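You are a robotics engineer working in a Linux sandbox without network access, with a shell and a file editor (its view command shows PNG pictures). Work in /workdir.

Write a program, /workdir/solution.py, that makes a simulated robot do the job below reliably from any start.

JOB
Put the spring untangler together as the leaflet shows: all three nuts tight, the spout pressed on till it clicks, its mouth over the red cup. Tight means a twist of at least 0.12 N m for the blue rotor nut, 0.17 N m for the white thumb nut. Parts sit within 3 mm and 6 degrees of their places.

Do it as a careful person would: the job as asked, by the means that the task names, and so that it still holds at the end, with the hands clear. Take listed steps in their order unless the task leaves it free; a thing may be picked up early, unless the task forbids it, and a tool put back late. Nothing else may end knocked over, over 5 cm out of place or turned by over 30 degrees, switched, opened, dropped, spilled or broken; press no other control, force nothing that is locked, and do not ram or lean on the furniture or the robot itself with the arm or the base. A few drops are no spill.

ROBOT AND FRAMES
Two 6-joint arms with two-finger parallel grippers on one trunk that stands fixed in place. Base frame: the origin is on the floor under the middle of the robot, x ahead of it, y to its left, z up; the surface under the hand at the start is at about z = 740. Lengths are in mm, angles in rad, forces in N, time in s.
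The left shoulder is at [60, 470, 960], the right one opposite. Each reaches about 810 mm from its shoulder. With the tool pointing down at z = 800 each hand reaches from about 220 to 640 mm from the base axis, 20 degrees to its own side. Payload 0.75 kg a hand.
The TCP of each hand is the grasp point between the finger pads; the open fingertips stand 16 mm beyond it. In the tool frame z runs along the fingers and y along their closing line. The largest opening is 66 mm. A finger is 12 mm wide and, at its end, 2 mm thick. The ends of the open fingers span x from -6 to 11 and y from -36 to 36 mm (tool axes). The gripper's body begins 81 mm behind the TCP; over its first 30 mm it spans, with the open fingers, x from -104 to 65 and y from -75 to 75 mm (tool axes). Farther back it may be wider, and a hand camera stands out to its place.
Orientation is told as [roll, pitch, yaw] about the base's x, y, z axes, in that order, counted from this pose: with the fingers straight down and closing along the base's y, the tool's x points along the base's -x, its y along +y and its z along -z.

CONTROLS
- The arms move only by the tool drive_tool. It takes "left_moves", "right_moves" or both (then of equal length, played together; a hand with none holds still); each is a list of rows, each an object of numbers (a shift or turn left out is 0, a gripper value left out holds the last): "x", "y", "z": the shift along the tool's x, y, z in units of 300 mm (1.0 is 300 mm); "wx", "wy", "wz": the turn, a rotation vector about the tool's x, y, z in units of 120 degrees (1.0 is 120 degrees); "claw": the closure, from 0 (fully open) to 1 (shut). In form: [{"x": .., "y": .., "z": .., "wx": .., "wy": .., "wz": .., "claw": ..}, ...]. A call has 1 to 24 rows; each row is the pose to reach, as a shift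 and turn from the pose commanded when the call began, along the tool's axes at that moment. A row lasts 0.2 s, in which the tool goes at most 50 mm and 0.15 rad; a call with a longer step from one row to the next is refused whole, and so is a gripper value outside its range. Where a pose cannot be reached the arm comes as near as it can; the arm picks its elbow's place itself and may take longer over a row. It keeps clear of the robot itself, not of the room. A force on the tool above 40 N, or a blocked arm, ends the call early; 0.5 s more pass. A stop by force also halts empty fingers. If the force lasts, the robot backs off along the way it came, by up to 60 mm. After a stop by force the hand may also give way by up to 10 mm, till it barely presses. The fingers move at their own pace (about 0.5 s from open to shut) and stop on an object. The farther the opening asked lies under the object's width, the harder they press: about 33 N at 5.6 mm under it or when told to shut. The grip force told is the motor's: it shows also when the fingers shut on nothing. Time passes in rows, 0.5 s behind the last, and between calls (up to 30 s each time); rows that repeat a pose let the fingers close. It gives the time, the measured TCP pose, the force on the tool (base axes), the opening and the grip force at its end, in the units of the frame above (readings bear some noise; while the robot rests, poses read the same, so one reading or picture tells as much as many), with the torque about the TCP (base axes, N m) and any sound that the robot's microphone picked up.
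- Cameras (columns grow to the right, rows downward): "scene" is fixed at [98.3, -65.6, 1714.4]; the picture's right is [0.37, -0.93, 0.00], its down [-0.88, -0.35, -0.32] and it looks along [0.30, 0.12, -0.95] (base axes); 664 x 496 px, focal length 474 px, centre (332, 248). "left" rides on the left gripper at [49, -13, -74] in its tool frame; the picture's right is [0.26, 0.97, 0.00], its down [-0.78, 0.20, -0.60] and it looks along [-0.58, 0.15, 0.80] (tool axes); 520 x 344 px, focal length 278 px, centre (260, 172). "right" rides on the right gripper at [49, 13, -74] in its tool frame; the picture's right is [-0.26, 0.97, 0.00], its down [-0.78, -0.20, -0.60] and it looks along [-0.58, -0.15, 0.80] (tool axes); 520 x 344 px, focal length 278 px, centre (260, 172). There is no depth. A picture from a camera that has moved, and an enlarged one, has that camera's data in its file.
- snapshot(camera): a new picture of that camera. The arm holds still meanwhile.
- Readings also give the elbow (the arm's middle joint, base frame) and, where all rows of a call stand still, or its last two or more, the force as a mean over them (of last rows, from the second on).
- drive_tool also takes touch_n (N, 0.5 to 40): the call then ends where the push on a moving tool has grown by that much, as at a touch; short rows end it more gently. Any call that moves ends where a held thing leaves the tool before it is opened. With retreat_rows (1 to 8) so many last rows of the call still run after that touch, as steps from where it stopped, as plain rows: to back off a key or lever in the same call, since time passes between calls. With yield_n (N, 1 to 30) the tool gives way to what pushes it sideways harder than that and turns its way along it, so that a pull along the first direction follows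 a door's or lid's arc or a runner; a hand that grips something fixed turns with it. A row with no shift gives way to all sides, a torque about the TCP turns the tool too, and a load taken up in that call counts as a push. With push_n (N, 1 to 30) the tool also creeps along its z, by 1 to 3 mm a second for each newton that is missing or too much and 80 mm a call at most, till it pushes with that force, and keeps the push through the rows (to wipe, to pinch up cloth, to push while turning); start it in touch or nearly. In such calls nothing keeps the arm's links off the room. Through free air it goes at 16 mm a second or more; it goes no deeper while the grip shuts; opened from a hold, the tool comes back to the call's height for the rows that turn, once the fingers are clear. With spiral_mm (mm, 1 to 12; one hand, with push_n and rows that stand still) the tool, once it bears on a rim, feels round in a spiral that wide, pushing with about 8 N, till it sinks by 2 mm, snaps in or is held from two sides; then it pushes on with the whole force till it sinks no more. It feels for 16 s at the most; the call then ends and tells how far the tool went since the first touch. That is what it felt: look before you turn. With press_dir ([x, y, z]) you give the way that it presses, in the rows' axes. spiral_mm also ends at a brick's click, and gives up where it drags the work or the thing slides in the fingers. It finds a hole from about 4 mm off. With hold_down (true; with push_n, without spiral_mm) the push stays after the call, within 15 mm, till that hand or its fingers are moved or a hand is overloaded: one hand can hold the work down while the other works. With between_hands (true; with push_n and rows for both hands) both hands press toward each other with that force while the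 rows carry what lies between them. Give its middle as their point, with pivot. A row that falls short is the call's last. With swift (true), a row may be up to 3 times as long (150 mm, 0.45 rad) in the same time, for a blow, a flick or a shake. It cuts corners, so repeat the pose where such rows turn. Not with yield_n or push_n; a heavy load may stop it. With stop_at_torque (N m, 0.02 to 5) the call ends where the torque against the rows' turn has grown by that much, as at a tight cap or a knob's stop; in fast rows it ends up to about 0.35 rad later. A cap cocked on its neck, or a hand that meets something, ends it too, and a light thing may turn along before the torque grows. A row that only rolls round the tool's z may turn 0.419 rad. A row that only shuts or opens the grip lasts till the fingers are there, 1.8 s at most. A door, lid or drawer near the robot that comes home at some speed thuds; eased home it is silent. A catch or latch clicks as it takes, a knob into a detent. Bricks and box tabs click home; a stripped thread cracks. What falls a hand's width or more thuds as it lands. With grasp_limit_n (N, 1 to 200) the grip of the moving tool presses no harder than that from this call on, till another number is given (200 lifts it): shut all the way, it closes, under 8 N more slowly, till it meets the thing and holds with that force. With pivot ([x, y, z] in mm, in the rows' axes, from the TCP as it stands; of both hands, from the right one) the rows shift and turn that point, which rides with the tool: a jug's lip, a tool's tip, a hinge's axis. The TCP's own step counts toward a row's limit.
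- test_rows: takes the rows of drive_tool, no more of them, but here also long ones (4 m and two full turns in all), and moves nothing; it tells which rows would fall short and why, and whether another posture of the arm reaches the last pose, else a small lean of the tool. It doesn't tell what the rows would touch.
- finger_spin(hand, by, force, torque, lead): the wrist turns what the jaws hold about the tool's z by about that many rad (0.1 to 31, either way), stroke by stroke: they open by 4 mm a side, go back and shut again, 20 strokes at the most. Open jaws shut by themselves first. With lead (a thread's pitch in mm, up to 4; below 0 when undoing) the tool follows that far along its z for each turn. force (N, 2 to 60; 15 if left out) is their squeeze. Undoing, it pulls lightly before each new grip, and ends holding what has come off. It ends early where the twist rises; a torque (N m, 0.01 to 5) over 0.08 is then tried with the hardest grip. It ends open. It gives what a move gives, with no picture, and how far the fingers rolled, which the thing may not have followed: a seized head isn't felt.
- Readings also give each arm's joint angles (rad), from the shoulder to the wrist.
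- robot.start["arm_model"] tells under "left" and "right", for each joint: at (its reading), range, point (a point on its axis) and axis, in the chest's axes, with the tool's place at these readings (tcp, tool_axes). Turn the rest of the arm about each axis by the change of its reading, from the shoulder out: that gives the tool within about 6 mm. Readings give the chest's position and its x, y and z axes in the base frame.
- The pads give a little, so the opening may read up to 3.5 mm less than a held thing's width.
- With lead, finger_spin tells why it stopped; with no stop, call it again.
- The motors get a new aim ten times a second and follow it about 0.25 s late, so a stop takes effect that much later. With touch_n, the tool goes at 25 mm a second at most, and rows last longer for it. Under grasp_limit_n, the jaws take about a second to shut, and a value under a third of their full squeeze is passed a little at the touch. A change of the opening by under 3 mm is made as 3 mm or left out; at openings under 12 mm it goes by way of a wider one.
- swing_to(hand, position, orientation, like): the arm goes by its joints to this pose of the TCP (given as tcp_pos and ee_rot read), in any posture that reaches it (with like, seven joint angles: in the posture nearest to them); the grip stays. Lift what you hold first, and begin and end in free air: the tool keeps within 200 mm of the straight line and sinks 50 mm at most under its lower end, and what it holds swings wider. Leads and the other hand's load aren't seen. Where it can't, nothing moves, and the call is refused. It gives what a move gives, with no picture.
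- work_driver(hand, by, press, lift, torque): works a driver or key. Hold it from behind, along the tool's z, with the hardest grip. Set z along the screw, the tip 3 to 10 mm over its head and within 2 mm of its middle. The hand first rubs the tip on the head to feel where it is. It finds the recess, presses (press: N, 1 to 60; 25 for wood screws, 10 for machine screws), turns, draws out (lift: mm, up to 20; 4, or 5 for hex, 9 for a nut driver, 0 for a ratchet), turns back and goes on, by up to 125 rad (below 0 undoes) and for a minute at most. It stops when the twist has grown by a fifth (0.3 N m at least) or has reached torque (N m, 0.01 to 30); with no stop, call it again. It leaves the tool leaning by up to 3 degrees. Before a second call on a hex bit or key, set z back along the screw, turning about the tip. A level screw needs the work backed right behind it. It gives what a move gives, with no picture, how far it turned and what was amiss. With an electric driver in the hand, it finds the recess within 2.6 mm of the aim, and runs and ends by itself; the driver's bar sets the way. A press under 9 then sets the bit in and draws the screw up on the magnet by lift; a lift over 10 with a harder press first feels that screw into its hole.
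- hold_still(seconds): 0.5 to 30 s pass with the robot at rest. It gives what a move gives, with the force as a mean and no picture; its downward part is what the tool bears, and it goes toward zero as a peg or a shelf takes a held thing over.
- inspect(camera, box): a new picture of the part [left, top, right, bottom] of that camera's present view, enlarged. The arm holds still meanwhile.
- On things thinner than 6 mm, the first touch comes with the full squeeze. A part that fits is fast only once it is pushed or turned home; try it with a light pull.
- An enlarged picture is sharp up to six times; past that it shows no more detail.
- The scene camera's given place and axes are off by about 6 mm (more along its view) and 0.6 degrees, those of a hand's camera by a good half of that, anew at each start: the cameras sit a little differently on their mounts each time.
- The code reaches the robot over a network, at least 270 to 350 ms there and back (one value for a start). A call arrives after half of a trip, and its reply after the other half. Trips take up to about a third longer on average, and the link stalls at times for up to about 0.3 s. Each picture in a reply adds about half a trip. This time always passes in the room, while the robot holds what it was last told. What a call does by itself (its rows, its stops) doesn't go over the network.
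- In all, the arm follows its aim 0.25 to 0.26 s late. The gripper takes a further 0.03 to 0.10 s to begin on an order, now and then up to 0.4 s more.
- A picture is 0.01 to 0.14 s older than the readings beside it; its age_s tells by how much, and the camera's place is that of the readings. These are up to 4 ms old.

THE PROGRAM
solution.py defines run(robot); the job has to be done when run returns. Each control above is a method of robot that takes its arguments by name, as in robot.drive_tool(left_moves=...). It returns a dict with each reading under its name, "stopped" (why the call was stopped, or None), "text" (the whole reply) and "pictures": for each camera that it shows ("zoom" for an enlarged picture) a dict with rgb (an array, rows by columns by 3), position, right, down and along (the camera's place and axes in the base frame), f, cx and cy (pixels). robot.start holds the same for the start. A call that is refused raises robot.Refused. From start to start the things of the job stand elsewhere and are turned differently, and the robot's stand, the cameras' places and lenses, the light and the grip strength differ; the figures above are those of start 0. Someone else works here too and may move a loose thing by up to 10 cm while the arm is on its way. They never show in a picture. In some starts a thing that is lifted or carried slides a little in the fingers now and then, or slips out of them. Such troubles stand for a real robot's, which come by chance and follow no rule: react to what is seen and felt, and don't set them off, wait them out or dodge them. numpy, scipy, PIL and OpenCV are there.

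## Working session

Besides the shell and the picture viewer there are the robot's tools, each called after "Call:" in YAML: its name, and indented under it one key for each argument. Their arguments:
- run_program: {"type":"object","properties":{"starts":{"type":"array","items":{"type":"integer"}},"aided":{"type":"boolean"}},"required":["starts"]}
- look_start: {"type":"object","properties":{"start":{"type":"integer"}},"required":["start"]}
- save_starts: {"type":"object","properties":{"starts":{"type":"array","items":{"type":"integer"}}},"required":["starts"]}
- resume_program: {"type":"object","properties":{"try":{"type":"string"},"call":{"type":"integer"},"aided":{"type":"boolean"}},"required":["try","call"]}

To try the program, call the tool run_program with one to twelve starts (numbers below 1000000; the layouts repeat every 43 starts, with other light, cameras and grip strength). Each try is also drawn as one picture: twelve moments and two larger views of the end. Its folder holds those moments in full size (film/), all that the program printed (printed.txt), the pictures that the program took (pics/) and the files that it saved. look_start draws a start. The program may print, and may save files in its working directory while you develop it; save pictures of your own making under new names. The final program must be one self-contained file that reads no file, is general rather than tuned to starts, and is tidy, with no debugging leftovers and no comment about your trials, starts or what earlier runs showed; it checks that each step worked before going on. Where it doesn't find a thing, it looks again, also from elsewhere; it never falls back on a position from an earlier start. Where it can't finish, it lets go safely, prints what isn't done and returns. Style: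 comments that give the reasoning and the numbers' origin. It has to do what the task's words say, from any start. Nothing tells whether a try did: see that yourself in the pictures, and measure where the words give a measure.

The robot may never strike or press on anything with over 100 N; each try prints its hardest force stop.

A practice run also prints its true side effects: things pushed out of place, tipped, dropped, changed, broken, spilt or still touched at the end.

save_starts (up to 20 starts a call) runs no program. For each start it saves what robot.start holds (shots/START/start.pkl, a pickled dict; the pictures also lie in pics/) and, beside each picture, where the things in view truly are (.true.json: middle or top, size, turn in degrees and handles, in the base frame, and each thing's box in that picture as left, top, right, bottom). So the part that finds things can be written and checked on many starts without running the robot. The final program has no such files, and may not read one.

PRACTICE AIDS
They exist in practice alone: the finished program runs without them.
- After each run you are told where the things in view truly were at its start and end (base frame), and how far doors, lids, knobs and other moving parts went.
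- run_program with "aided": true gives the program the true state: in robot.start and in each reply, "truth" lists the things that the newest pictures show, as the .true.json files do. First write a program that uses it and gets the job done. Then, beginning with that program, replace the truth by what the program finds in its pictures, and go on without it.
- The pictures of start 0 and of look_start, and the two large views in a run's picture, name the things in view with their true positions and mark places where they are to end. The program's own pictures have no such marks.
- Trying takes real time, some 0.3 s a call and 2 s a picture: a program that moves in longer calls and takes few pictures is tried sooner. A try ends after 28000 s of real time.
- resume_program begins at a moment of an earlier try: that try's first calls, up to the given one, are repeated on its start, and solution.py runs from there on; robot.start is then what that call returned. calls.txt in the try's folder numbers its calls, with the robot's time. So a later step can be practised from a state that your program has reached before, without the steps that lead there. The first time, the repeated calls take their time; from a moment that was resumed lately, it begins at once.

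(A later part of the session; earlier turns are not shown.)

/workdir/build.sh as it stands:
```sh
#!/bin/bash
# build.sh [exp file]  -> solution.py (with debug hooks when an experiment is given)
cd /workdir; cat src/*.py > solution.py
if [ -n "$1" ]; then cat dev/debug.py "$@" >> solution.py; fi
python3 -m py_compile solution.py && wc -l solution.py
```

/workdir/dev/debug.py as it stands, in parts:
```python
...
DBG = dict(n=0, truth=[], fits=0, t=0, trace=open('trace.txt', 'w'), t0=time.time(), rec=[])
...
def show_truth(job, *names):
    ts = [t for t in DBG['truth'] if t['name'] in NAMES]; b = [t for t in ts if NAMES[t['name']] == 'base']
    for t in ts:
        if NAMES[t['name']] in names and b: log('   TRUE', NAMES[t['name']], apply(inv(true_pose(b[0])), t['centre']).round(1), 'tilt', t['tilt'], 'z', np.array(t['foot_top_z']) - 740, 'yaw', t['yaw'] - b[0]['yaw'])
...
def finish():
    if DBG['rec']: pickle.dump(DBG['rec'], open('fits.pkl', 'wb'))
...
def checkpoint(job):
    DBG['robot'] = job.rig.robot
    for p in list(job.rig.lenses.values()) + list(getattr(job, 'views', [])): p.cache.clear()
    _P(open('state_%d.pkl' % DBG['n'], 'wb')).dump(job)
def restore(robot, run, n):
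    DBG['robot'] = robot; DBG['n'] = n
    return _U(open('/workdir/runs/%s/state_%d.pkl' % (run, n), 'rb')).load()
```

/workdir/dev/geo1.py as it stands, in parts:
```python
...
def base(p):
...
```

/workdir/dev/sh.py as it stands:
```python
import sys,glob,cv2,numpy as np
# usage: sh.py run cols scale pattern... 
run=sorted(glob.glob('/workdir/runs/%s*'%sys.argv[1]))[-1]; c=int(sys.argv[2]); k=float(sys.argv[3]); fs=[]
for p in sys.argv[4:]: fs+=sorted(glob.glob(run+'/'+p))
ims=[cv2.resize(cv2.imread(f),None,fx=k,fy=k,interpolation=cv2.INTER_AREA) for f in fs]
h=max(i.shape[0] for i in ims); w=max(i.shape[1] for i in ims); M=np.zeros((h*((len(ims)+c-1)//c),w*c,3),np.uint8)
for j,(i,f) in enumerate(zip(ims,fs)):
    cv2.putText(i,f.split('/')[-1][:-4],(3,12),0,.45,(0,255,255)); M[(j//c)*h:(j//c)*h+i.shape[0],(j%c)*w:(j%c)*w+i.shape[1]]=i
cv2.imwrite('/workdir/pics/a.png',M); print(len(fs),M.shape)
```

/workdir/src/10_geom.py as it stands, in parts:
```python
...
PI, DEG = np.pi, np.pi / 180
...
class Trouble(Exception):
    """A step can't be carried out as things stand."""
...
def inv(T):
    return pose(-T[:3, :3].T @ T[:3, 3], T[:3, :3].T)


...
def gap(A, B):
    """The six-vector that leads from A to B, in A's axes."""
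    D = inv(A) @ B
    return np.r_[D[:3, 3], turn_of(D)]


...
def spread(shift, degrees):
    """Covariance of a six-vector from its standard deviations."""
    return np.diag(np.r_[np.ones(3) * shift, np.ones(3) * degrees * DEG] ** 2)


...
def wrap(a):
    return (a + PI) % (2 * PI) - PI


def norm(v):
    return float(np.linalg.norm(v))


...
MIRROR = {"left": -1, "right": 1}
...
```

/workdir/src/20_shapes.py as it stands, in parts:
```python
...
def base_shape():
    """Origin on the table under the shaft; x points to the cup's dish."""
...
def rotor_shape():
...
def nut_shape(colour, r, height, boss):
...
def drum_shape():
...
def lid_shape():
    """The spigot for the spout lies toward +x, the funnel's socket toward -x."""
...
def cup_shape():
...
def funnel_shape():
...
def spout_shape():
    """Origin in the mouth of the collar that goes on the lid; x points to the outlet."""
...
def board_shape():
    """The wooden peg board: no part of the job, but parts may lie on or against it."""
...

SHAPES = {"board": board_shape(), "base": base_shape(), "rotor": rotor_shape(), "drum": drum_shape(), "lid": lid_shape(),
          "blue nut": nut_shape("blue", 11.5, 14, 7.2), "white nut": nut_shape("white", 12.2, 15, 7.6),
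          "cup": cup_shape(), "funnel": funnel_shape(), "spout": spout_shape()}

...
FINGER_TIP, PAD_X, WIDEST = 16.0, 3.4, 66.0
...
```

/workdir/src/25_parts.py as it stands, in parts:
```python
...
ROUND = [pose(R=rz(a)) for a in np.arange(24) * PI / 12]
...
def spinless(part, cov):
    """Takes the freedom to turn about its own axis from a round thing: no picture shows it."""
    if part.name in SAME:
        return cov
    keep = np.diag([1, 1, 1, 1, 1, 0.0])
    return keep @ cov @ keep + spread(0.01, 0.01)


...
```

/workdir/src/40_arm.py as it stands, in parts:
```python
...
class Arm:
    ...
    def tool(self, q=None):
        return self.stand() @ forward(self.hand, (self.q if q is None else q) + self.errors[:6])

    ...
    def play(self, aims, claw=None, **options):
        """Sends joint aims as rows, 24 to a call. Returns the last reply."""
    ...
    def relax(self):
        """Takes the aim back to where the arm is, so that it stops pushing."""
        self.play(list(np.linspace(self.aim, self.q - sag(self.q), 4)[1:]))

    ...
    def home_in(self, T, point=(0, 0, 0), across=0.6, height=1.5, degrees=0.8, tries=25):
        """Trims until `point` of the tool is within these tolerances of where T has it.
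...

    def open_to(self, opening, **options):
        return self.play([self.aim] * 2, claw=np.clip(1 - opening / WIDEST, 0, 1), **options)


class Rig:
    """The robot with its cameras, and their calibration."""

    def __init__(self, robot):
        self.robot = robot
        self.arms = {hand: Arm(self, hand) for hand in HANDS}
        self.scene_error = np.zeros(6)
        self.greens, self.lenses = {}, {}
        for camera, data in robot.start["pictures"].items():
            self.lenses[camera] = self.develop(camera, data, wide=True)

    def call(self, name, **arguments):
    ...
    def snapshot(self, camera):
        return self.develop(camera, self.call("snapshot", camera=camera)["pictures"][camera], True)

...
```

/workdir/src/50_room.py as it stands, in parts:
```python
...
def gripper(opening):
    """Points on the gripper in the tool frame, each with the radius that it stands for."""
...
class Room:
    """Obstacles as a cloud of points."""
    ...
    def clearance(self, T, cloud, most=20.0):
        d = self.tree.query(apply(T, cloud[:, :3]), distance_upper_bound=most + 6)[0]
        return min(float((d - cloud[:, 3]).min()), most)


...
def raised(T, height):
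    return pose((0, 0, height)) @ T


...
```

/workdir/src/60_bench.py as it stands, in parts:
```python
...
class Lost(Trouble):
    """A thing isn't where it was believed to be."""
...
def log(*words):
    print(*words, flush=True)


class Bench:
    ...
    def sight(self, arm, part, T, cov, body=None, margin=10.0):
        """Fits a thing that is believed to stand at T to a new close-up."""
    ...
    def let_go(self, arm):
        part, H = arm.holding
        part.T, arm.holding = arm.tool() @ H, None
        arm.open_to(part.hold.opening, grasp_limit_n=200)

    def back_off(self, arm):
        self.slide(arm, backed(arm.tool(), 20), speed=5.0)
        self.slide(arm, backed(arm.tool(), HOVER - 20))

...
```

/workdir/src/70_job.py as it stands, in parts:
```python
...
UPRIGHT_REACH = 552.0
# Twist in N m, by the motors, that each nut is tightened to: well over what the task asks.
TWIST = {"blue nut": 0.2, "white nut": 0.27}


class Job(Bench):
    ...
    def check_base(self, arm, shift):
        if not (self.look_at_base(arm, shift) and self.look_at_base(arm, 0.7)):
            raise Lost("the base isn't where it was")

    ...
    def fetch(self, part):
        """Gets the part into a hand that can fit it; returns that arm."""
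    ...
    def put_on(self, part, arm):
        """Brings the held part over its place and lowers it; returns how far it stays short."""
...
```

View /workdir/pics/a.png

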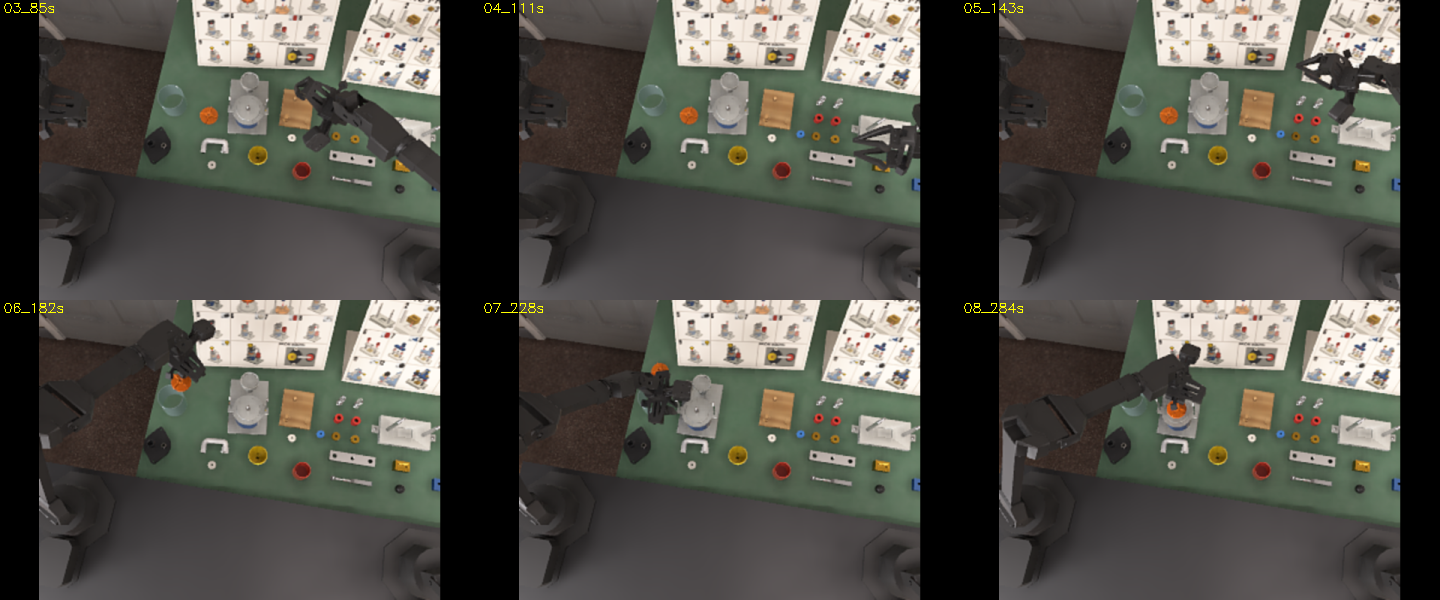

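```bash
cd /workdir && cat > dev/exp3.py <<'E'
def roll(arm, to, step=0.4, claw=None, wait=0, **options):
    n = int(abs(to - arm.aim[5]) / step) + 1
    return arm.play([arm.aim] * wait + list(np.linspace(arm.aim, np.r_[arm.aim[:5], to], n + 1)[1:]), claw, **options)
def run(robot):
    job = restore(robot, '014_start4', 239); arm = job.arms['left']; part = job.parts[1]; s = MIRROR[arm.hand]
    def tell(w, r):
        T = inv(job.base.T) @ arm.tool(); Mz = arm.torque @ arm.tool()[:3, 2]
        log(w, T[:3, 3], 'q5 %.3f lag %.3f Mz %.3f' % (arm.q[5], arm.aim[5] - arm.q[5], Mz), 'F', arm.force, 'o', arm.opening, r['stopped'] or '', 'crack' in r['text'] or '')
    try:
        arm.relax()
        T = inv(job.base.T) @ arm.tool(); a = wrap(2 * np.arctan2(T[1, 1], T[0, 1])) / 2
        mid = arm.q[5] + s * a; log('a', a, 'mid', mid)
        if abs(mid) > 2.1: log('range!')
        lo, hi = np.clip(mid - s * 0.87, -2.95, 2.95), np.clip(mid + s * 0.87, -2.95, 2.95)
        for k in range(40):
            r = roll(arm, hi, claw=1, wait=2, stop_at_torque=0.1)
            if k % 4 == 0 or r['stopped']: tell('turn', r); job.rig.snapshot(arm.hand); show_truth(job, part.name)
            if r['stopped']: checkpoint(job); break
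            r = roll(arm, lo, claw=1 - 29 / 66, wait=2)
        for k in range(14):
            r = roll(arm, arm.aim[5] + s * 0.015); tell('step', r)
    except Exception: traceback.print_exc(file=sys.stdout)
E
./build.sh dev/exp3.py
```

```text
1972 solution.py
```

Call:
resume_program:
  try: "014_start4"
  call: 239
  aided: true

```text
start 4: the program ran to its end; ended at 582 s after 69 calls; force stops 0; side effects: unt rotor nut is still touched; picture: runs/016_start4/film.png
truly, at the start (base frame, mm): untangler base middle [468.0, 55.0, 823.0], turned 6.0 degrees; orange rotor middle [418.0, 176.0, 748.0], turned 81.0 degrees; clear drum middle [437.0, 293.0, 775.0], turned -150.0 degrees; black drum lid middle [294.0, 319.0, 751.0], turned -90.0 degrees; red catch cup middle [283.0, -138.0, 764.0], turned 159.0 degrees; yellow funnel middle [305.0, 0.0, 766.0], turned 119.0 degrees; blue rotor nut middle [413.0, -185.0, 747.0], turned -90.0 degrees; white thumb nut middle [385.0, -97.0, 747.0], turned 46.0 degrees; white thumb nut middle [259.0, 135.0, 747.0], turned -153.0 degrees; grey outlet spout middle [320.0, 136.0, 749.0], turned 93.0 degrees; brass thumb nut middle [413.0, -233.0, 747.0], turned -90.0 degrees; ram bar middle [350.0, -290.0, 747.0], turned -90.0 degrees; steel lever middle [280.0, -293.0, 754.0], turned 180.0 degrees; peg board middle [485.0, -101.0, 759.0], turned -90.0 degrees; red spacer middle [473.0, -235.0, 750.0], turned -90.0 degrees; brass thumb nut middle [413.0, -293.0, 747.0], turned -90.0 degrees
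truly, at the end (base frame, mm): untangler base middle [446.0, 143.0, 823.0], turned 1.0 degrees; orange rotor middle [411.0, 143.0, 829.0], turned -14.0 degrees; clear drum middle [437.0, 293.0, 775.0], turned -150.0 degrees; black drum lid middle [294.0, 319.0, 751.0], turned -90.0 degrees; red catch cup middle [283.0, -138.0, 764.0], turned 159.0 degrees; yellow funnel middle [305.0, 0.0, 766.0], turned 119.0 degrees; blue rotor nut middle [412.0, 143.0, 844.0], turned 136.0 degrees; white thumb nut middle [385.0, -97.0, 747.0], turned 46.0 degrees; white thumb nut middle [259.0, 135.0, 747.0], turned -153.0 degrees; grey outlet spout middle [320.0, 136.0, 749.0], turned 93.0 degrees; peg board middle [485.0, -101.0, 759.0], turned -90.0 degrees; leaflet middle [707.0, 48.0, 873.0], turned -83.0 degrees; black ball knob middle [280.0, -440.0, 753.0], turned -90.0 degrees; steel lever middle [280.0, -293.0, 754.0], turned 180.0 degrees; brass die middle [350.0, -440.0, 751.0], turned -90.0 degrees; ram bar middle [350.0, -290.0, 747.0], turned -90.0 degrees
 0 z [102. 116.] yaw 82.0
[259 t480 r58] turn [ -1.27  -0.6  121.48] q5 -1.683 lag -0.005 Mz -0.038 F [-5.7  6.5 -0.1] o 22.1  
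[260 t480 r59]    TRUE blue nut [ -0.    0.2 108. ] tilt 0 z [101. 115.] yaw 75.0
[268 t504 r84] turn [ -1.59  -0.68 122.06] q5 -1.681 lag -0.007 Mz -0.045 F [-8.2  6.7 -0.3] o 23.0  
[269 t504 r85]    TRUE blue nut [ -0.    0.2 107. ] tilt 0 z [100. 114.] yaw 55.0
[277 t526 r107] turn [ -1.32  -0.66 121.92] q5 -1.679 lag -0.009 Mz -0.121 F [-1.1 -0.4  7.4] o 23.0  
[278 t526 r107]    TRUE blue nut [ -0.    0.2 106. ] tilt 0 z [ 99. 113.] yaw 54.0
[286 t548 r129] turn [ -0.99  -0.28 121.55] q5 -1.678 lag -0.009 Mz -0.015 F [-2.5  1.4  2.6] o 22.7  
[287 t548 r130]    TRUE blue nut [ -0.    0.2 105. ] tilt 0 z [ 98. 112.] yaw 16.0
[293 t565 r146] turn [  0.21  -1.39 122.56] q5 -0.669 lag 0.000 Mz 0.226 F [-1.   1.9 -0.5] o 22.1 stopped in row 5 (left hand): the torque grew by the amount asked; the commanded pose is now the measured one 
[294 t565 r147]    TRUE blue nut [  0.    1.2 104. ] tilt 0 z [ 97. 111.] yaw 136.0
[295 t567 r149] step [  0.19  -1.49 122.65] q5 -0.658 lag -0.026 Mz 0.074 F [ 1.7 -0.7 -0.6] o 21.9  
[296 t568 r151] step [  0.3   -1.4  122.55] q5 -0.661 lag -0.038 Mz 0.011 F [-0.7 -0.1  0.4] o 21.9  
[297 t569 r152] step [  0.3   -1.4  122.55] q5 -0.663 lag -0.051 Mz -0.134 F [ 1.7 -1.1  1.6] o 21.9  
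[298 t570 r154] step [  0.3   -1.4  122.56] q5 -0.668 lag -0.061 Mz -0.273 F [ 3.5 -3.4  3.7] o 21.9  
[299 t571 r155] step [  0.3   -1.49 122.56] q5 -0.681 lag -0.063 Mz -0.222 F [ 3.6 -3.7  3.3] o 21.9  
[300 t572 r157] step [  0.21  -1.48 122.56] q5 -0.692 lag -0.067 Mz -0.254 F [ 4.2 -4.8  3.1] o 21.9  
[301 t574 r159] step [  0.22  -1.48 122.57] q5 -0.697 lag -0.077 Mz -0.313 F [ 1.8 -1.3  0.5] o 21.9  
[302 t575 r160] step [  0.23  -1.49 122.48] q5 -0.709 lag -0.079 Mz -0.421 F [ 0.3 -1.8  1.6] o 22.1  
[303 t576 r162] step [  0.22  -1.5  122.58] q5 -0.716 lag -0.088 Mz -0.465 F [-5.2  3.9 -0.2] o 22.1  
[304 t577 r164] step [  0.22  -1.4  122.58] q5 -0.728 lag -0.091 Mz -0.545 F [-3.5  2.3  0.9] o 22.1  
[305 t578 r165] step [  0.12  -1.31 122.68] q5 -0.741 lag -0.093 Mz -0.557 F [-2.9  3.1 -0.2] o 22.1  
[306 t579 r167] step [  0.13  -1.4  122.7 ] q5 -0.766 lag -0.083 Mz -0.498 F [-1.3 -0.4  0.5] o 22.4  
[307 t580 r169] step [  0.03  -1.42 122.7 ] q5 -0.780 lag -0.084 Mz -0.499 F [-4.4  4.6 -0.1] o 22.4  
[308 t581 r170] step [  0.02  -1.32 122.69] q5 -0.794 lag -0.085 Mz -0.471 F [-0.5  0.2 -0.7] o 22.4
```

```bash
cd /workdir
python3 - <<'E'
p='/workdir/src/40_arm.py'; s=open(p).read()
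s=s.replace('''    def open_to(self, opening, **options):
        return self.play([self.aim] * 2, claw=np.clip(1 - opening / WIDEST, 0, 1), **options)
''','''    def open_to(self, opening, **options):
        return self.play([self.aim] * 2, claw=np.clip(1 - opening / WIDEST, 0, 1), **options)

    def roll_to(self, angle, opening=None, **options):
        """Turns the last joint alone, after the fingers have gone to `opening`."""
        count = int(abs(angle - self.aim[5]) / 0.4) + 1
        aims = list(np.linspace(self.aim, np.r_[self.aim[:5], angle], count + 1)[1:])
        if opening is None:
            return self.play(aims, **options)
        return self.play([self.aim] * 3 + aims, claw=1 - opening / WIDEST, **options)

    def twist(self):
        """The torque in N m with which the wrist turns clockwise, looking along the fingers."""
        return -float(self.torque @ self.read[:3, 2])
''')
open(p,'w').write(s)
p='/workdir/src/70_job.py'; s=open(p).read()
s=s.replace('''# Twist in N m, by the motors, that each nut is tightened to: well over what the task asks.
TWIST = {"blue nut": 0.2, "white nut": 0.27}
''','''# The task asks for 0.12 and 0.17 N m. The wrist's friction takes up to 0.1 N m of what its motor
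# reads, and the rest is margin.
TWIST = {"blue nut": 0.28, "white nut": 0.34}
# A nut slips this far over the plain end of its rod before the thread, of 1 mm pitch, takes it.
PLAIN_END, PITCH = 6.6, 1.0
''')
s+='''
    def seat(self, part, arm, T=None, shift=1.5, height=4.0, degrees=2.5):
        """How a part on the base sits, as a six-vector from its place; None if it doesn't show."""
        place = self.base.T @ part.place
        T = place if T is None else T
        cov = spread([shift, shift, height], [degrees, degrees, max(degrees, 0.1)])
        found = self.sight(arm, part, T, spinless(part, cov))
        return gap(place, found.T) if found.count >= 20 and found.edges > 0.42 else None

    # Nuts.

    def stroke(self, part, arm):
        """The wrist's angles between which the fingers, opened round a nut, keep clear."""
        points = self.room([part]).tree.data
        room = Room(points[points[:, 2] > arm.tool()[2, 3] - FINGER_TIP + 6])
        angles = np.arange(-2.8, 2.81, 0.1)
        cloud = gripper(part.hold.width + 6)
        clear = np.array([room.clearance(arm.tool(np.r_[arm.q[:5], a]), cloud) for a in angles])
        runs, count = ndimage.label(clear > min(8.0, clear.max() - 1))
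        run = runs[np.argmin(np.where(runs > 0, abs(angles - arm.q[5]), np.inf))]
        # After three quarters of a turn each new grip centres the hand across the last one.
        return angles[runs == run][:48][[0, -1]][::MIRROR[arm.hand]]

    def tighten(self, part, arm):
        """Winds the soft wrist up in steps of about 0.1 N m; True once the twist has held."""
        arm.open_to(0, grasp_limit_n=200)
        twists = [0.0]
        for _ in range(25):
            missing = TWIST[part.name] - twists[-1]
            arm.roll_to(arm.aim[5] + MIRROR[arm.hand] * np.clip(missing / 11, 0.003, 0.03))
            twists.append(arm.twist())
            if min(twists[-2:]) > TWIST[part.name]:
                return True
        return False

    def screw_down(self, part, arm):
        """Turns a nut that is on its rod home, looking at it after every three turns."""
        first, last = self.stroke(part, arm)
        opening, height, tight = part.hold.width + 6, part.entry - PLAIN_END, False
        arm.relax()
        for _ in range(10):
            turned = 0.0
            while turned < 6 * PI and not tight:
                before = arm.aim[5]
                # A light grip slips at about 0.25 N m, so a late stop does the thread no harm.
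                seated = arm.roll_to(last, 0, grasp_limit_n=15, stop_at_torque=0.1)["stopped"]
                turned += abs(arm.q[5] - before)
                tight = bool(seated) and self.tighten(part, arm)
                arm.holding = None
                arm.open_to(opening) if seated else None
                arm.roll_to(arm.q[5] if tight else first, opening)
            self.check_base(arm, 1.5)
            height = max(height - PITCH * turned / (2 * PI), 0)
            seat = self.seat(part, arm, raised(self.base.T @ part.place, height), 0.3, 2.0, 0.3)
            if seat is None:
                raise Lost(f"the {part.name} isn't on its rod")
            log("  nut", height, seat, tight, first, last)
            height = seat[2]
            if tight and height < 2:
                return
            tight, nut = False, raised(self.base.T @ part.place, height - 1)
            arm.home_in(min((nut @ S @ part.hold.G for S in ROUND),
                            key=lambda T: norm(gap(arm.tool(), T)[3:])), (0, 0, 10), degrees=1.5)
        raise Trouble(f"the {part.name} doesn't go down its thread")
'''
open(p,'w').write(s)
p='/workdir/src/20_shapes.py'; s=open(p).read()
s=s.replace('''SHAPES = {"board": board_shape(), "base": base_shape(), "rotor": rotor_shape(), "drum": drum_shape(), "lid": lid_shape(),
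          "blue nut": nut_shape("blue", 11.5, 14, 7.2), "white nut": nut_shape("white", 12.2, 15, 7.6),
          "cup": cup_shape(), "funnel": funnel_shape(), "spout": spout_shape()}''','''SHAPES = {"base": base_shape(), "board": board_shape(), "rotor": rotor_shape(),
          "drum": drum_shape(), "lid": lid_shape(), "cup": cup_shape(), "funnel": funnel_shape(),
          "spout": spout_shape(), "blue nut": nut_shape("blue", 11.5, 14, 7.2),
          "white nut": nut_shape("white", 12.2, 15, 7.6)}''')
open(p,'w').write(s)
E
cat > dev/exp3.py <<'E'
def run(robot):
    job = restore(robot, '014_start4', 239); arm = job.arms['left']; part = job.parts[1]; DBG['keep'] = True
    try:
        job.screw_down(part, arm); part.fitted = True; job.back_off(arm); show_truth(job, part.name); checkpoint(job)
        for part in job.parts[2:7] + job.parts[8:]:
            log('==', part.name); arm = job.fetch(part)
            log('  held', gap(inv(part.hold.G), arm.holding[1]))
            left = job.put_on(part, arm); log('  short by', left); checkpoint(job)
            if 'nut' in part.name: job.screw_down(part, arm)
            else: job.let_go(arm)
            job.back_off(arm); job.check_base(arm, 1.5); log('  sits', job.seat(part, arm)); part.fitted = True
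            show_truth(job, part.name); checkpoint(job)
    except Exception: traceback.print_exc(file=sys.stdout)
    finish()
E
./build.sh dev/exp3.py;  python3 dev/sh.py 013_start1 3 0.8 fits/0085* fits/009[13]*
```

```text
2044 solution.py
3 (275, 1248, 3)
```

Call:
resume_program:
  try: "014_start4"
  call: 239
  aided: true

```text
start 4: the program ran to its end; ended at 1083 s after 369 calls; force stops 0; side effects: none; picture: runs/017_start4/film.png
truly, at the start (base frame, mm): untangler base middle [468.0, 55.0, 823.0], turned 6.0 degrees; orange rotor middle [418.0, 176.0, 748.0], turned 81.0 degrees; clear drum middle [437.0, 293.0, 775.0], turned -150.0 degrees; black drum lid middle [294.0, 319.0, 751.0], turned -90.0 degrees; red catch cup middle [283.0, -138.0, 764.0], turned 159.0 degrees; yellow funnel middle [305.0, 0.0, 766.0], turned 119.0 degrees; blue rotor nut middle [413.0, -185.0, 747.0], turned -90.0 degrees; white thumb nut middle [385.0, -97.0, 747.0], turned 46.0 degrees; white thumb nut middle [259.0, 135.0, 747.0], turned -153.0 degrees; grey outlet spout middle [320.0, 136.0, 749.0], turned 93.0 degrees; brass thumb nut middle [413.0, -233.0, 747.0], turned -90.0 degrees; ram bar middle [350.0, -290.0, 747.0], turned -90.0 degrees; steel lever middle [280.0, -293.0, 754.0], turned 180.0 degrees; peg board middle [485.0, -101.0, 759.0], turned -90.0 degrees; red spacer middle [473.0, -235.0, 750.0], turned -90.0 degrees; brass thumb nut middle [413.0, -293.0, 747.0], turned -90.0 degrees
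truly, at the end (base frame, mm): untangler base middle [451.0, 159.0, 823.0], turned 12.0 degrees; orange rotor middle [418.0, 153.0, 829.0], turned -6.0 degrees; clear drum middle [418.0, 153.0, 847.0], turned -167.0 degrees; black drum lid middle [418.0, 152.0, 893.0], turned 12.0 degrees; red catch cup middle [283.0, -138.0, 764.0], turned 159.0 degrees; yellow funnel middle [305.0, 0.0, 766.0], turned 119.0 degrees; blue rotor nut middle [418.0, 152.0, 844.0], turned 147.0 degrees; white thumb nut middle [407.0, 203.0, 898.0], turned 34.0 degrees; white thumb nut middle [259.0, 135.0, 747.0], turned -153.0 degrees; grey outlet spout middle [320.0, 136.0, 749.0], turned 93.0 degrees; peg board middle [485.0, -101.0, 759.0], turned -90.0 degrees; leaflet middle [707.0, 48.0, 873.0], turned -83.0 degrees; black ball knob middle [280.0, -440.0, 753.0], turned -90.0 degrees; steel lever middle [280.0, -293.0, 754.0], turned 180.0 degrees; brass die middle [350.0, -440.0, 751.0], turned -90.0 degrees; ram bar middle [350.0, -290.0, 747.0], turned -90.0 degrees
[269 t504 r77]   nut 3.705342312635586 [ 0.69 -0.46  3.18  0.01  0.01  0.  ] False -0.09999999999999742 -1.5999999999999988
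[323 t608 r169]   nut 0.07799544447378937 [ 0.48 -0.37  0.38  0.    0.01  0.  ] False -0.09999999999999742 -1.5999999999999988
[372 t666 r226]   nut 0.2674116068534473 [ 0.19 -0.67  0.2   0.01  0.   -0.  ] True -0.09999999999999742 -1.5999999999999988
[374 t673 r228]    TRUE blue nut [  0.    0.6 104. ] tilt 0 z [ 97. 111.] yaw 135.0
[374 t673 r228] == drum
[387 t694 r245]   held [ 1.18 -0.77  1.47 -0.02  0.01  1.31]
[393 t707 r259]   homed True
[394 t709 r261]   short by -0.9952691778724948
[400 t714 r267]   sits [ 0.63  0.27 -1.1  -0.    0.    0.  ]
[400 t714 r267]    TRUE drum [  1.    0.6 107. ] tilt 0 z [ 72. 142.] yaw -178.0
[400 t714 r267] == lid
[414 t738 r286]   held [-0.62 -0.15 -0.52 -0.01  0.01 -0.  ]
[421 t752 r301]   homed True
[424 t758 r308]   short by 0.39804067979404517
[430 t764 r315]   sits [ 0.1  -0.47 -0.17 -0.    0.    0.  ]
[430 t764 r315]    TRUE lid [  0.    0.6 153. ] tilt 0 z [142. 164.] yaw 0.0
[430 t764 r315] == white nut
[430 t764 r316] moving the white nut with the right hand
[493 t873 r391]   held [ 0.53  0.04  0.53 -0.01  0.03  0.79]
[500 t888 r406]   homed True
[504 t896 r424]   short by 4.953472302821422
[518 t941 r495]   nut 6.116398675789062 [ 0.42  0.42  2.65 -0.    0.   -0.  ] False 1.9000000000000048 -2.8
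Traceback (most recent call last):
  File "solution.py", line 2039, in run
    if 'nut' in part.name: job.screw_down(part, arm)
                           ~~~~~~~~~~~~~~^^^^^^^^^^^
  File "solution.py", line 1935, in screw_down
    self.check_base(arm, 1.5)
    ~~~~~~~~~~~~~~~^^^^^^^^^^
  File "solution.py", line 1829, in check_base
    raise Lost("the base isn't where it was")
<run_path>.Lost: the base isn't where it was
```

View /workdir/pics/a.png

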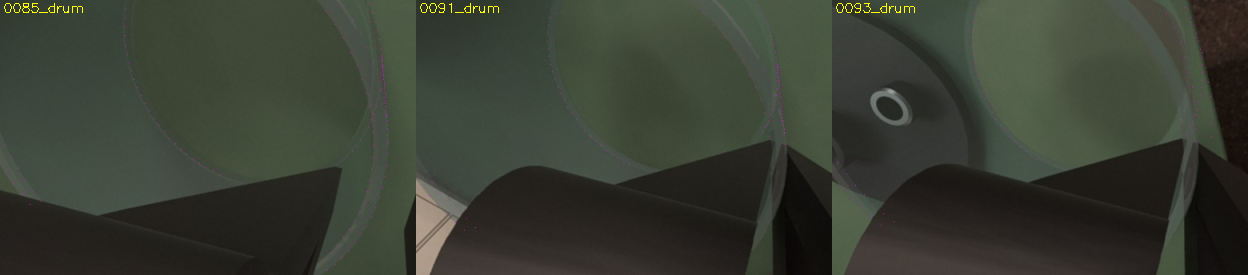

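```bash
cd /workdir && awk -F'[][]' '($2>=305 && $2<=345) || ($2>=366 && $2<=372)' runs/017_start4/trace.txt | sed 's/drive //; s/grasp_limit_n/g/; s/stop_at_torque/st/; s/the torque grew.*//' | cut -c1-150 | awk 'NR<=22 || NR%3==0'; echo; awk -F'[][]' '($2>=500)' runs/017_start4/trace.txt | sed 's/drive //; s/grasp_limit_n/g/; s/stop_at_torque/st/; s/the torque grew.*//' | cut -c1-150 | awk 'NR<=48 || NR%5==0'
```

```text
[305] l 7 [409.9 140.7 863.1] F [ 2.9 -2.8  0.1] M [0.12 0.16 0.  ] o 23.0 12.6 {'g': 15, 'st': 0.1} 
[306] l 7 [409.9 141.4 863.4] F [-1.1  1.5 -1.9] M [-0.07 -0.04  0.  ] o 28.9 0.0  
[307] l 7 [409.7 140.9 863.5] F [ 3.4 -4.3  2.6] M [0.17 0.22 0.03] o 23.2 12.8 {'g': 15, 'st': 0.1} 
[308] l 7 [410.8 141.3 864.1] F [ 1.1  0.2 -1.6] M [-0.13 -0.13  0.02] o 29.2 0.1  
[309] l 7 [409.1 140.3 864.1] F [ 0.2 -0.7 -0.1] M [-0.13 -0.1   0.04] o 22.4 12.5 {'g': 15, 'st': 0.1} 
[310] l 7 [410.5 140.7 864.3] F [ 2.3 -1.8 -0.8] M [0.07 0.08 0.01] o 29.4 0.2  
[311] l 7 [409.2 140.3 864.3] F [ 1.2 -1.5 -0.3] M [0.12 0.16 0.08] o 23.0 13.0 {'g': 15, 'st': 0.1} 
[312] l 7 [410.4 141.8 864.5] F [-0.7  0.9 -0.6] M [-0.03 -0.01  0.  ] o 28.9 0.1  
[313] l 7 [409.7 140.7 864.9] F [ 2.2 -1.9 -0.8] M [0.17 0.17 0.01] o 23.0 13.1 {'g': 15, 'st': 0.1} 
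[314] l 7 [410.7 141.6 864.9] F [ 0.2 -0.6 -1.8] M [-0.06 -0.04  0.03] o 28.9 0.1  
[315] l 7 [409.5 140.6 865.1] F [ 0.4 -0.6  0.6] M [-0.12 -0.13  0.01] o 22.4 13.0 {'g': 15, 'st': 0.1} 
[316] l 7 [410.7 140.9 865.3] F [-2.9  2.  -0.9] M [-0.06 -0.13 -0.05] o 29.4 0.1  
[317] l 7 [407.7 138.8 865.6] F [ 0.9 -1.4  2.1] M [0.17 0.25 0.09] o 22.4 14.2 {'g': 15, 'st': 0.1} 
[318] l 7 [410.9 140.5 865.9] F [-0.9  2.3 -0.9] M [-0.05 -0.1  -0.02] o 29.4 0.1  
[319] l 7 [409.8 144.5 866.3] F [-2.3  2.1  6. ] M [ 0.02 -0.08 -0.08] o 16.7 10.6 {'g': 15, 'st': 0.1} 
[320] l 7 [408.5 144.9 867.3] F [-2.8  2.8  0. ] M [-0.08 -0.14 -0.01] o 28.9 0.0  
[321]    fit base left f312 e0.60 p0.67 n486 [-0.28 -0.24 -0.14] [ 0.1   0.04 -0.42] [410.19 139.76 739.39] 0.1s
[322]    fit base left f317 e0.59 p0.67 n486 [-0.09  0.19 -0.06] [0.1  0.04 0.02] [410.15 139.79 739.33] 0.1s
[323]    fit blue nut left f914 e0.48 p0.95 n115 [ 0.48 -0.37  0.3 ] [0.25 0.31 0.  ] [410.71 139.27 835.91] 0.1s
[323] #   nut 0.07799544447378937 [ 0.48 -0.37  0.38  0.    0.01  0.  ] False -0.09999999999999742 -1.5999999999999988
[324] l 4 [407.  143.7 850.3] F [-4.5  4.8  2.5] M [ 0.02 -0.11 -0.04] o 29.2 0.7  
[325] l 1 [410.2 140.9 852.9] F [ 7.9 -6.8 -2.1] M [ 0.15  0.11 -0.03] o 28.9 0.1  
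[327] l 1 [409.4 140.  853.8] F [ 3.3 -3.3 -4.1] M [-0.11 -0.15 -0.03] o 28.9 0.0  
[330] l 1 [409.4 140.7 854.5] F [ 1.6 -0.4 -2.8] M [-0.1  -0.08 -0.03] o 28.9 0.1  
[333] l 1 [410.4 139.9 855.6] F [ 4.6 -4.3 -2.3] M [0.09 0.17 0.02] o 28.9 0.1  
[336] l 1 [410.9 139.9 856.3] F [-0.8  1.4 -2.5] M [-0.02  0.    0.07] o 28.9 0.1  
[339] l 1 [408.3 142.3 854.3] F [ 5.3 -6.1 -4.2] M [-0.17 -0.06  0.  ] o 28.9 0.1  
[342] l 1 [409.9 139.9 855.9] F [ 1.1 -1.2 -1.8] M [0.14 0.06 0.03] o 28.9 0.2  
[345] l 1 [410.5 140.7 856.7] F [ 4.6 -4.3 -2. ] M [0.08 0.13 0.06] o 28.9 0.0  
[368] l 2 [409.7 141.9 853.4] F [-0.8  0.9  0.5] M [0.09 0.15 0.05] o 29.2 0.0  
[371]    fit base left f278 e0.63 p0.67 n447 [0.   0.1  0.03] [ 0.04  0.04 -0.  ] [410.1  140.03 739.71] 0.1s

[500] l 1 [408.4 193.2 928. ] F [ 7.1 -5.1 -0.9] M [ 0.11  0.02 -0.03] o 23.2 32.8  
[500] #   homed True
[501] l 5 [408.7 192.8 918.9] F [ 2.5 -0.6  3.6] M [0.04 0.11 0.04] o 23.2 32.5  
[502] l 5 [409.4 192.9 914.2] F [ 1.5 -1.  14.9] M [0.14 0.31 0.06] o 23.0 32.9  
[503] l 5 [409.5 192.8 914. ] F [-2.5  1.8 20. ] M [0.13 0.31 0.09] o 23.0 32.9  
[504] l 6 [409.6 192.7 913.9] F [-2.9  3.5 21.1] M [0.17 0.36 0.03] o 23.0 33.2  
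[504] #   short by 4.953472302821422
[505] l 3 [409.3 192.8 913.9] F [ 1.6 -0.2  6.1] M [0.17 0.   0.01] o 23.0 33.1  
[506] l 8 [409.9 191.9 913.8] F [ 0.5 -1.1 -0.2] M [ 0.02 -0.01  0.  ] o 23.2 16.6 {'g': 15, 'st': 0.1} 
[507] l 15 [408.4 193.1 911.7] F [ 2.9 -2.   0.1] M [0.1  0.04 0.  ] o 30.2 0.0  
[508] l 15 [408.8 192.9 911.6] F [-0.6  0.5 -0.3] M [-0.16 -0.15  0.02] o 24.0 12.5 {'g': 15, 'st': 0.1} 
[509] l 15 [408.3 193.  911.8] F [-0.4  0.  -0.6] M [ 0.06  0.01 -0.02] o 30.0 0.0  
[510] l 15 [409.2 192.8 911.6] F [ 1.5 -1.2  0.6] M [-0.04 -0.01  0.02] o 23.2 14.7 {'g': 15, 'st': 0.1} 
[511] l 15 [408.3 194.  910.9] F [ 0.6 -1.3 -0.2] M [-0.1   0.04  0.03] o 30.2 0.2  
[512] l 15 [407.5 193.8 911.1] F [ 0.  -1.3 -0.8] M [ 0.09 -0.01 -0.02] o 24.3 12.7 {'g': 15, 'st': 0.1} 
[513] l 15 [408.  194.2 911.4] F [-2.1  2.4 -1.2] M [-0.1  -0.04  0.  ] o 30.2 0.0  
[514] l 15 [408.  193.7 911.2] F [ 4.4 -3.1  4.1] M [0.03 0.24 0.05] o 23.2 15.2 {'g': 15, 'st': 0.1} 
[515] l 15 [409.1 193.1 912.5] F [0.2 0.  0. ] M [-0.13 -0.05  0.03] o 30.2 0.2  
[516]    fit base left f415 e0.58 p0.95 n139 [ 0.87  0.81 -0.22] [0.02 0.01 1.8 ] [410.69 140.99 739.6 ] 0.1s
[517]    fit base left f434 e0.58 p0.95 n138 [ 0.07  0.04 -0.09] [ 0.01 -0.01  0.01] [410.78 141.01 739.52] 0.1s
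[518]    fit white nut left f783 e0.48 p0.95 n131 [ 0.42  0.42 -3.47] [-0.2   0.05 -0.  ] [408.76 193.37 892.16] 0.1s
[518] #   nut 6.116398675789062 [ 0.42  0.42  2.65 -0.    0.   -0.  ] False 1.9000000000000048 -2.8
[519] l 5 [407.7 193.2 907.3] F [-2.   1.5  0.3] M [-0.03 -0.02 -0.02] o 30.2 0.1  
[520] l 1 [407.  194.1 908.5] F [ 2.8 -1.9 -4.7] M [-0.12 -0.08  0.02] o 30.2 0.0  
[521] l 1 [408.5 192.5 911.4] F [ 4.9 -3.3 -2.4] M [ 0.15  0.09 -0.02] o 30.2 0.2  
[522] l 1 [408.7 192.3 912.5] F [ 6.8 -4.8 -1.2] M [-0.02  0.03  0.  ] o 30.2 0.0  
[523] l 1 [408.  192.7 910.6] F [-0.7  0.3  2.4] M [-0.03 -0.07  0.02] o 30.2 0.0  
[524] l 1 [408.5 193.7 909.6] F [-1.6  1.3  1.1] M [-0.14 -0.07  0.03] o 30.2 0.0  
[525] l 1 [407.3 193.5 911. ] F [ 7.4 -5.8 -1.2] M [ 0.11  0.06 -0.02] o 30.2 0.1  
[526] l 1 [407.6 193.3 912.6] F [ 1.9 -2.1 -2.4] M [0.06 0.14 0.02] o 30.2 0.2  
[527] l 1 [407.7 193.2 912.9] F [ 0.8 -1.1 -2.4] M [0.04 0.07 0.04] o 30.2 0.1  
[528] l 1 [409.5 193.6 911.7] F [ 1.6 -0.7  3.2] M [0.04 0.15 0.05] o 30.2 0.0  
[529] l 1 [408.9 192.9 910.6] F [-0.7  0.7  2.1] M [ 0.1  -0.01  0.02] o 30.2 0.1  
[530] l 1 [408.1 193.2 909.7] F [-3.2  2.1  0.3] M [-0.09 -0.17 -0.02] o 30.2 0.0  
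[531] l 1 [406.9 194.2 908.4] F [-5.3  3.1 -0.8] M [-0.07 -0.17 -0.02] o 30.2 0.0  
[532] l 1 [408.3 192.9 911.1] F [ 0.7 -1.7 -4.4] M [ 0.04  0.   -0.01] o 30.2 0.0  
[533] l 1 [409.9 191.8 913.9] F [ 5.5 -4.4 -1.7] M [0.06 0.13 0.04] o 30.2 0.1  
[534] l 1 [408.4 193.6 912. ] F [-1.   0.   2.1] M [-0.07 -0.1   0.  ] o 30.2 0.0  
[535] l 1 [408.  194.1 911.2] F [-1.2  0.7  2.7] M [-0.08 -0.08  0.  ] o 30.2 0.1  
[536] l 1 [408.2 192.9 910.2] F [-1.8  2.   2. ] M [ 0.15  0.07 -0.02] o 30.2 0.0  
[537] l 1 [409.8 192.9 910.2] F [ 1.2 -0.6  2. ] M [0.06 0.17 0.02] o 30.2 0.1  
[538] l 1 [407.  193.9 909.2] F [-3.2  3.2  0.2] M [-0.08 -0.13 -0.03] o 30.2 0.1  
[539] l 1 [408.8 192.6 912.5] F [ 4.3 -2.4 -1.8] M [ 0.    0.08 -0.01] o 30.2 0.1  
[540] l 1 [408.6 193.5 911. ] F [ 0.7 -0.2  3. ] M [0.09 0.12 0.03] o 30.2 0.1  
[541] l 2 [407.4 194.  908.7] F [-3.8  3.5  0. ] M [-0.18 -0.08  0.  ] o 30.2 0.3  
[542] l 1 [408.4 191.5 913.4] F [ 6.8 -6.6 -0.6] M [ 0.14  0.08 -0.01] o 30.2 0.1  
[543] l 1 [407.4 192.8 910.6] F [-2.4  1.   1.6] M [-0.16 -0.1  -0.02] o 30.2 0.1  
[544] l 16 [408.3 193.2 909.3] F [-0.2  0.1  1.5] M [-0.05  0.04  0.01] o 24.3 12.7 {'g': 15, 'st': 0.1} 
[546] l 15 [408.  193.6 908.1] F [-1.7  0.5 -0.1] M [-0.17 -0.1  -0.01] o 23.2 13.0 {'g': 15, 'st': 0.1} 
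[550]    TEXT stopped in row 15 (left hand): 
[555] l 1 [407.5 193.6 906.8] F [-0.7 -0.3  0.2] M [-0.31  0.08  0.13] o 22.7 31.7  
[560] l 1 [407.4 193.7 906.8] F [-2.4  1.7 -0.4] M [-0.01 -0.27  0.13] o 22.7 31.5  
[565] l 1 [407.4 193.7 906.7] F [ 2.6 -2.2  0. ] M [-0.12  0.39  0.09] o 22.7 31.4  
[570] l 1 [407.5 193.7 906.7] F [ 1.7 -0.3  0.7] M [-0.12  0.23  0.1 ] o 22.7 31.9  
[575] l 1 [407.4 193.4 906.4] F [ 4.8 -0.4  3.8] M [-0.21  0.43  0.08] o 23.0 32.5  
[579]    TEXT stopped in row 7 (left hand): 
[584] l 1 [395.5 184.8 905.8] F [-3.6  1.6 -0.3] M [-0.08 -0.17 -0.04] o 0.0 25.6  
[589] l 1 [395.  184.3 905.8] F [-1.3 -0.8  1.8] M [-0.06  0.08  0.08] o 0.0 25.2  
[594] l 1 [394.5 184.2 905.9] F [-3.3  0.1  0.8] M [-0.15 -0.05  0.05] o 0.0 25.4  
[599] l 1 [394.2 184.3 905.8] F [ 1.4 -3.3  2.4] M [-0.04  0.06  0.04] o 0.0 26.0  
[604] l 1 [394.1 184.1 905.7] F [-3.  -0.5  1.8] M [-0.09 -0.04  0.07] o 0.0 26.0  
```

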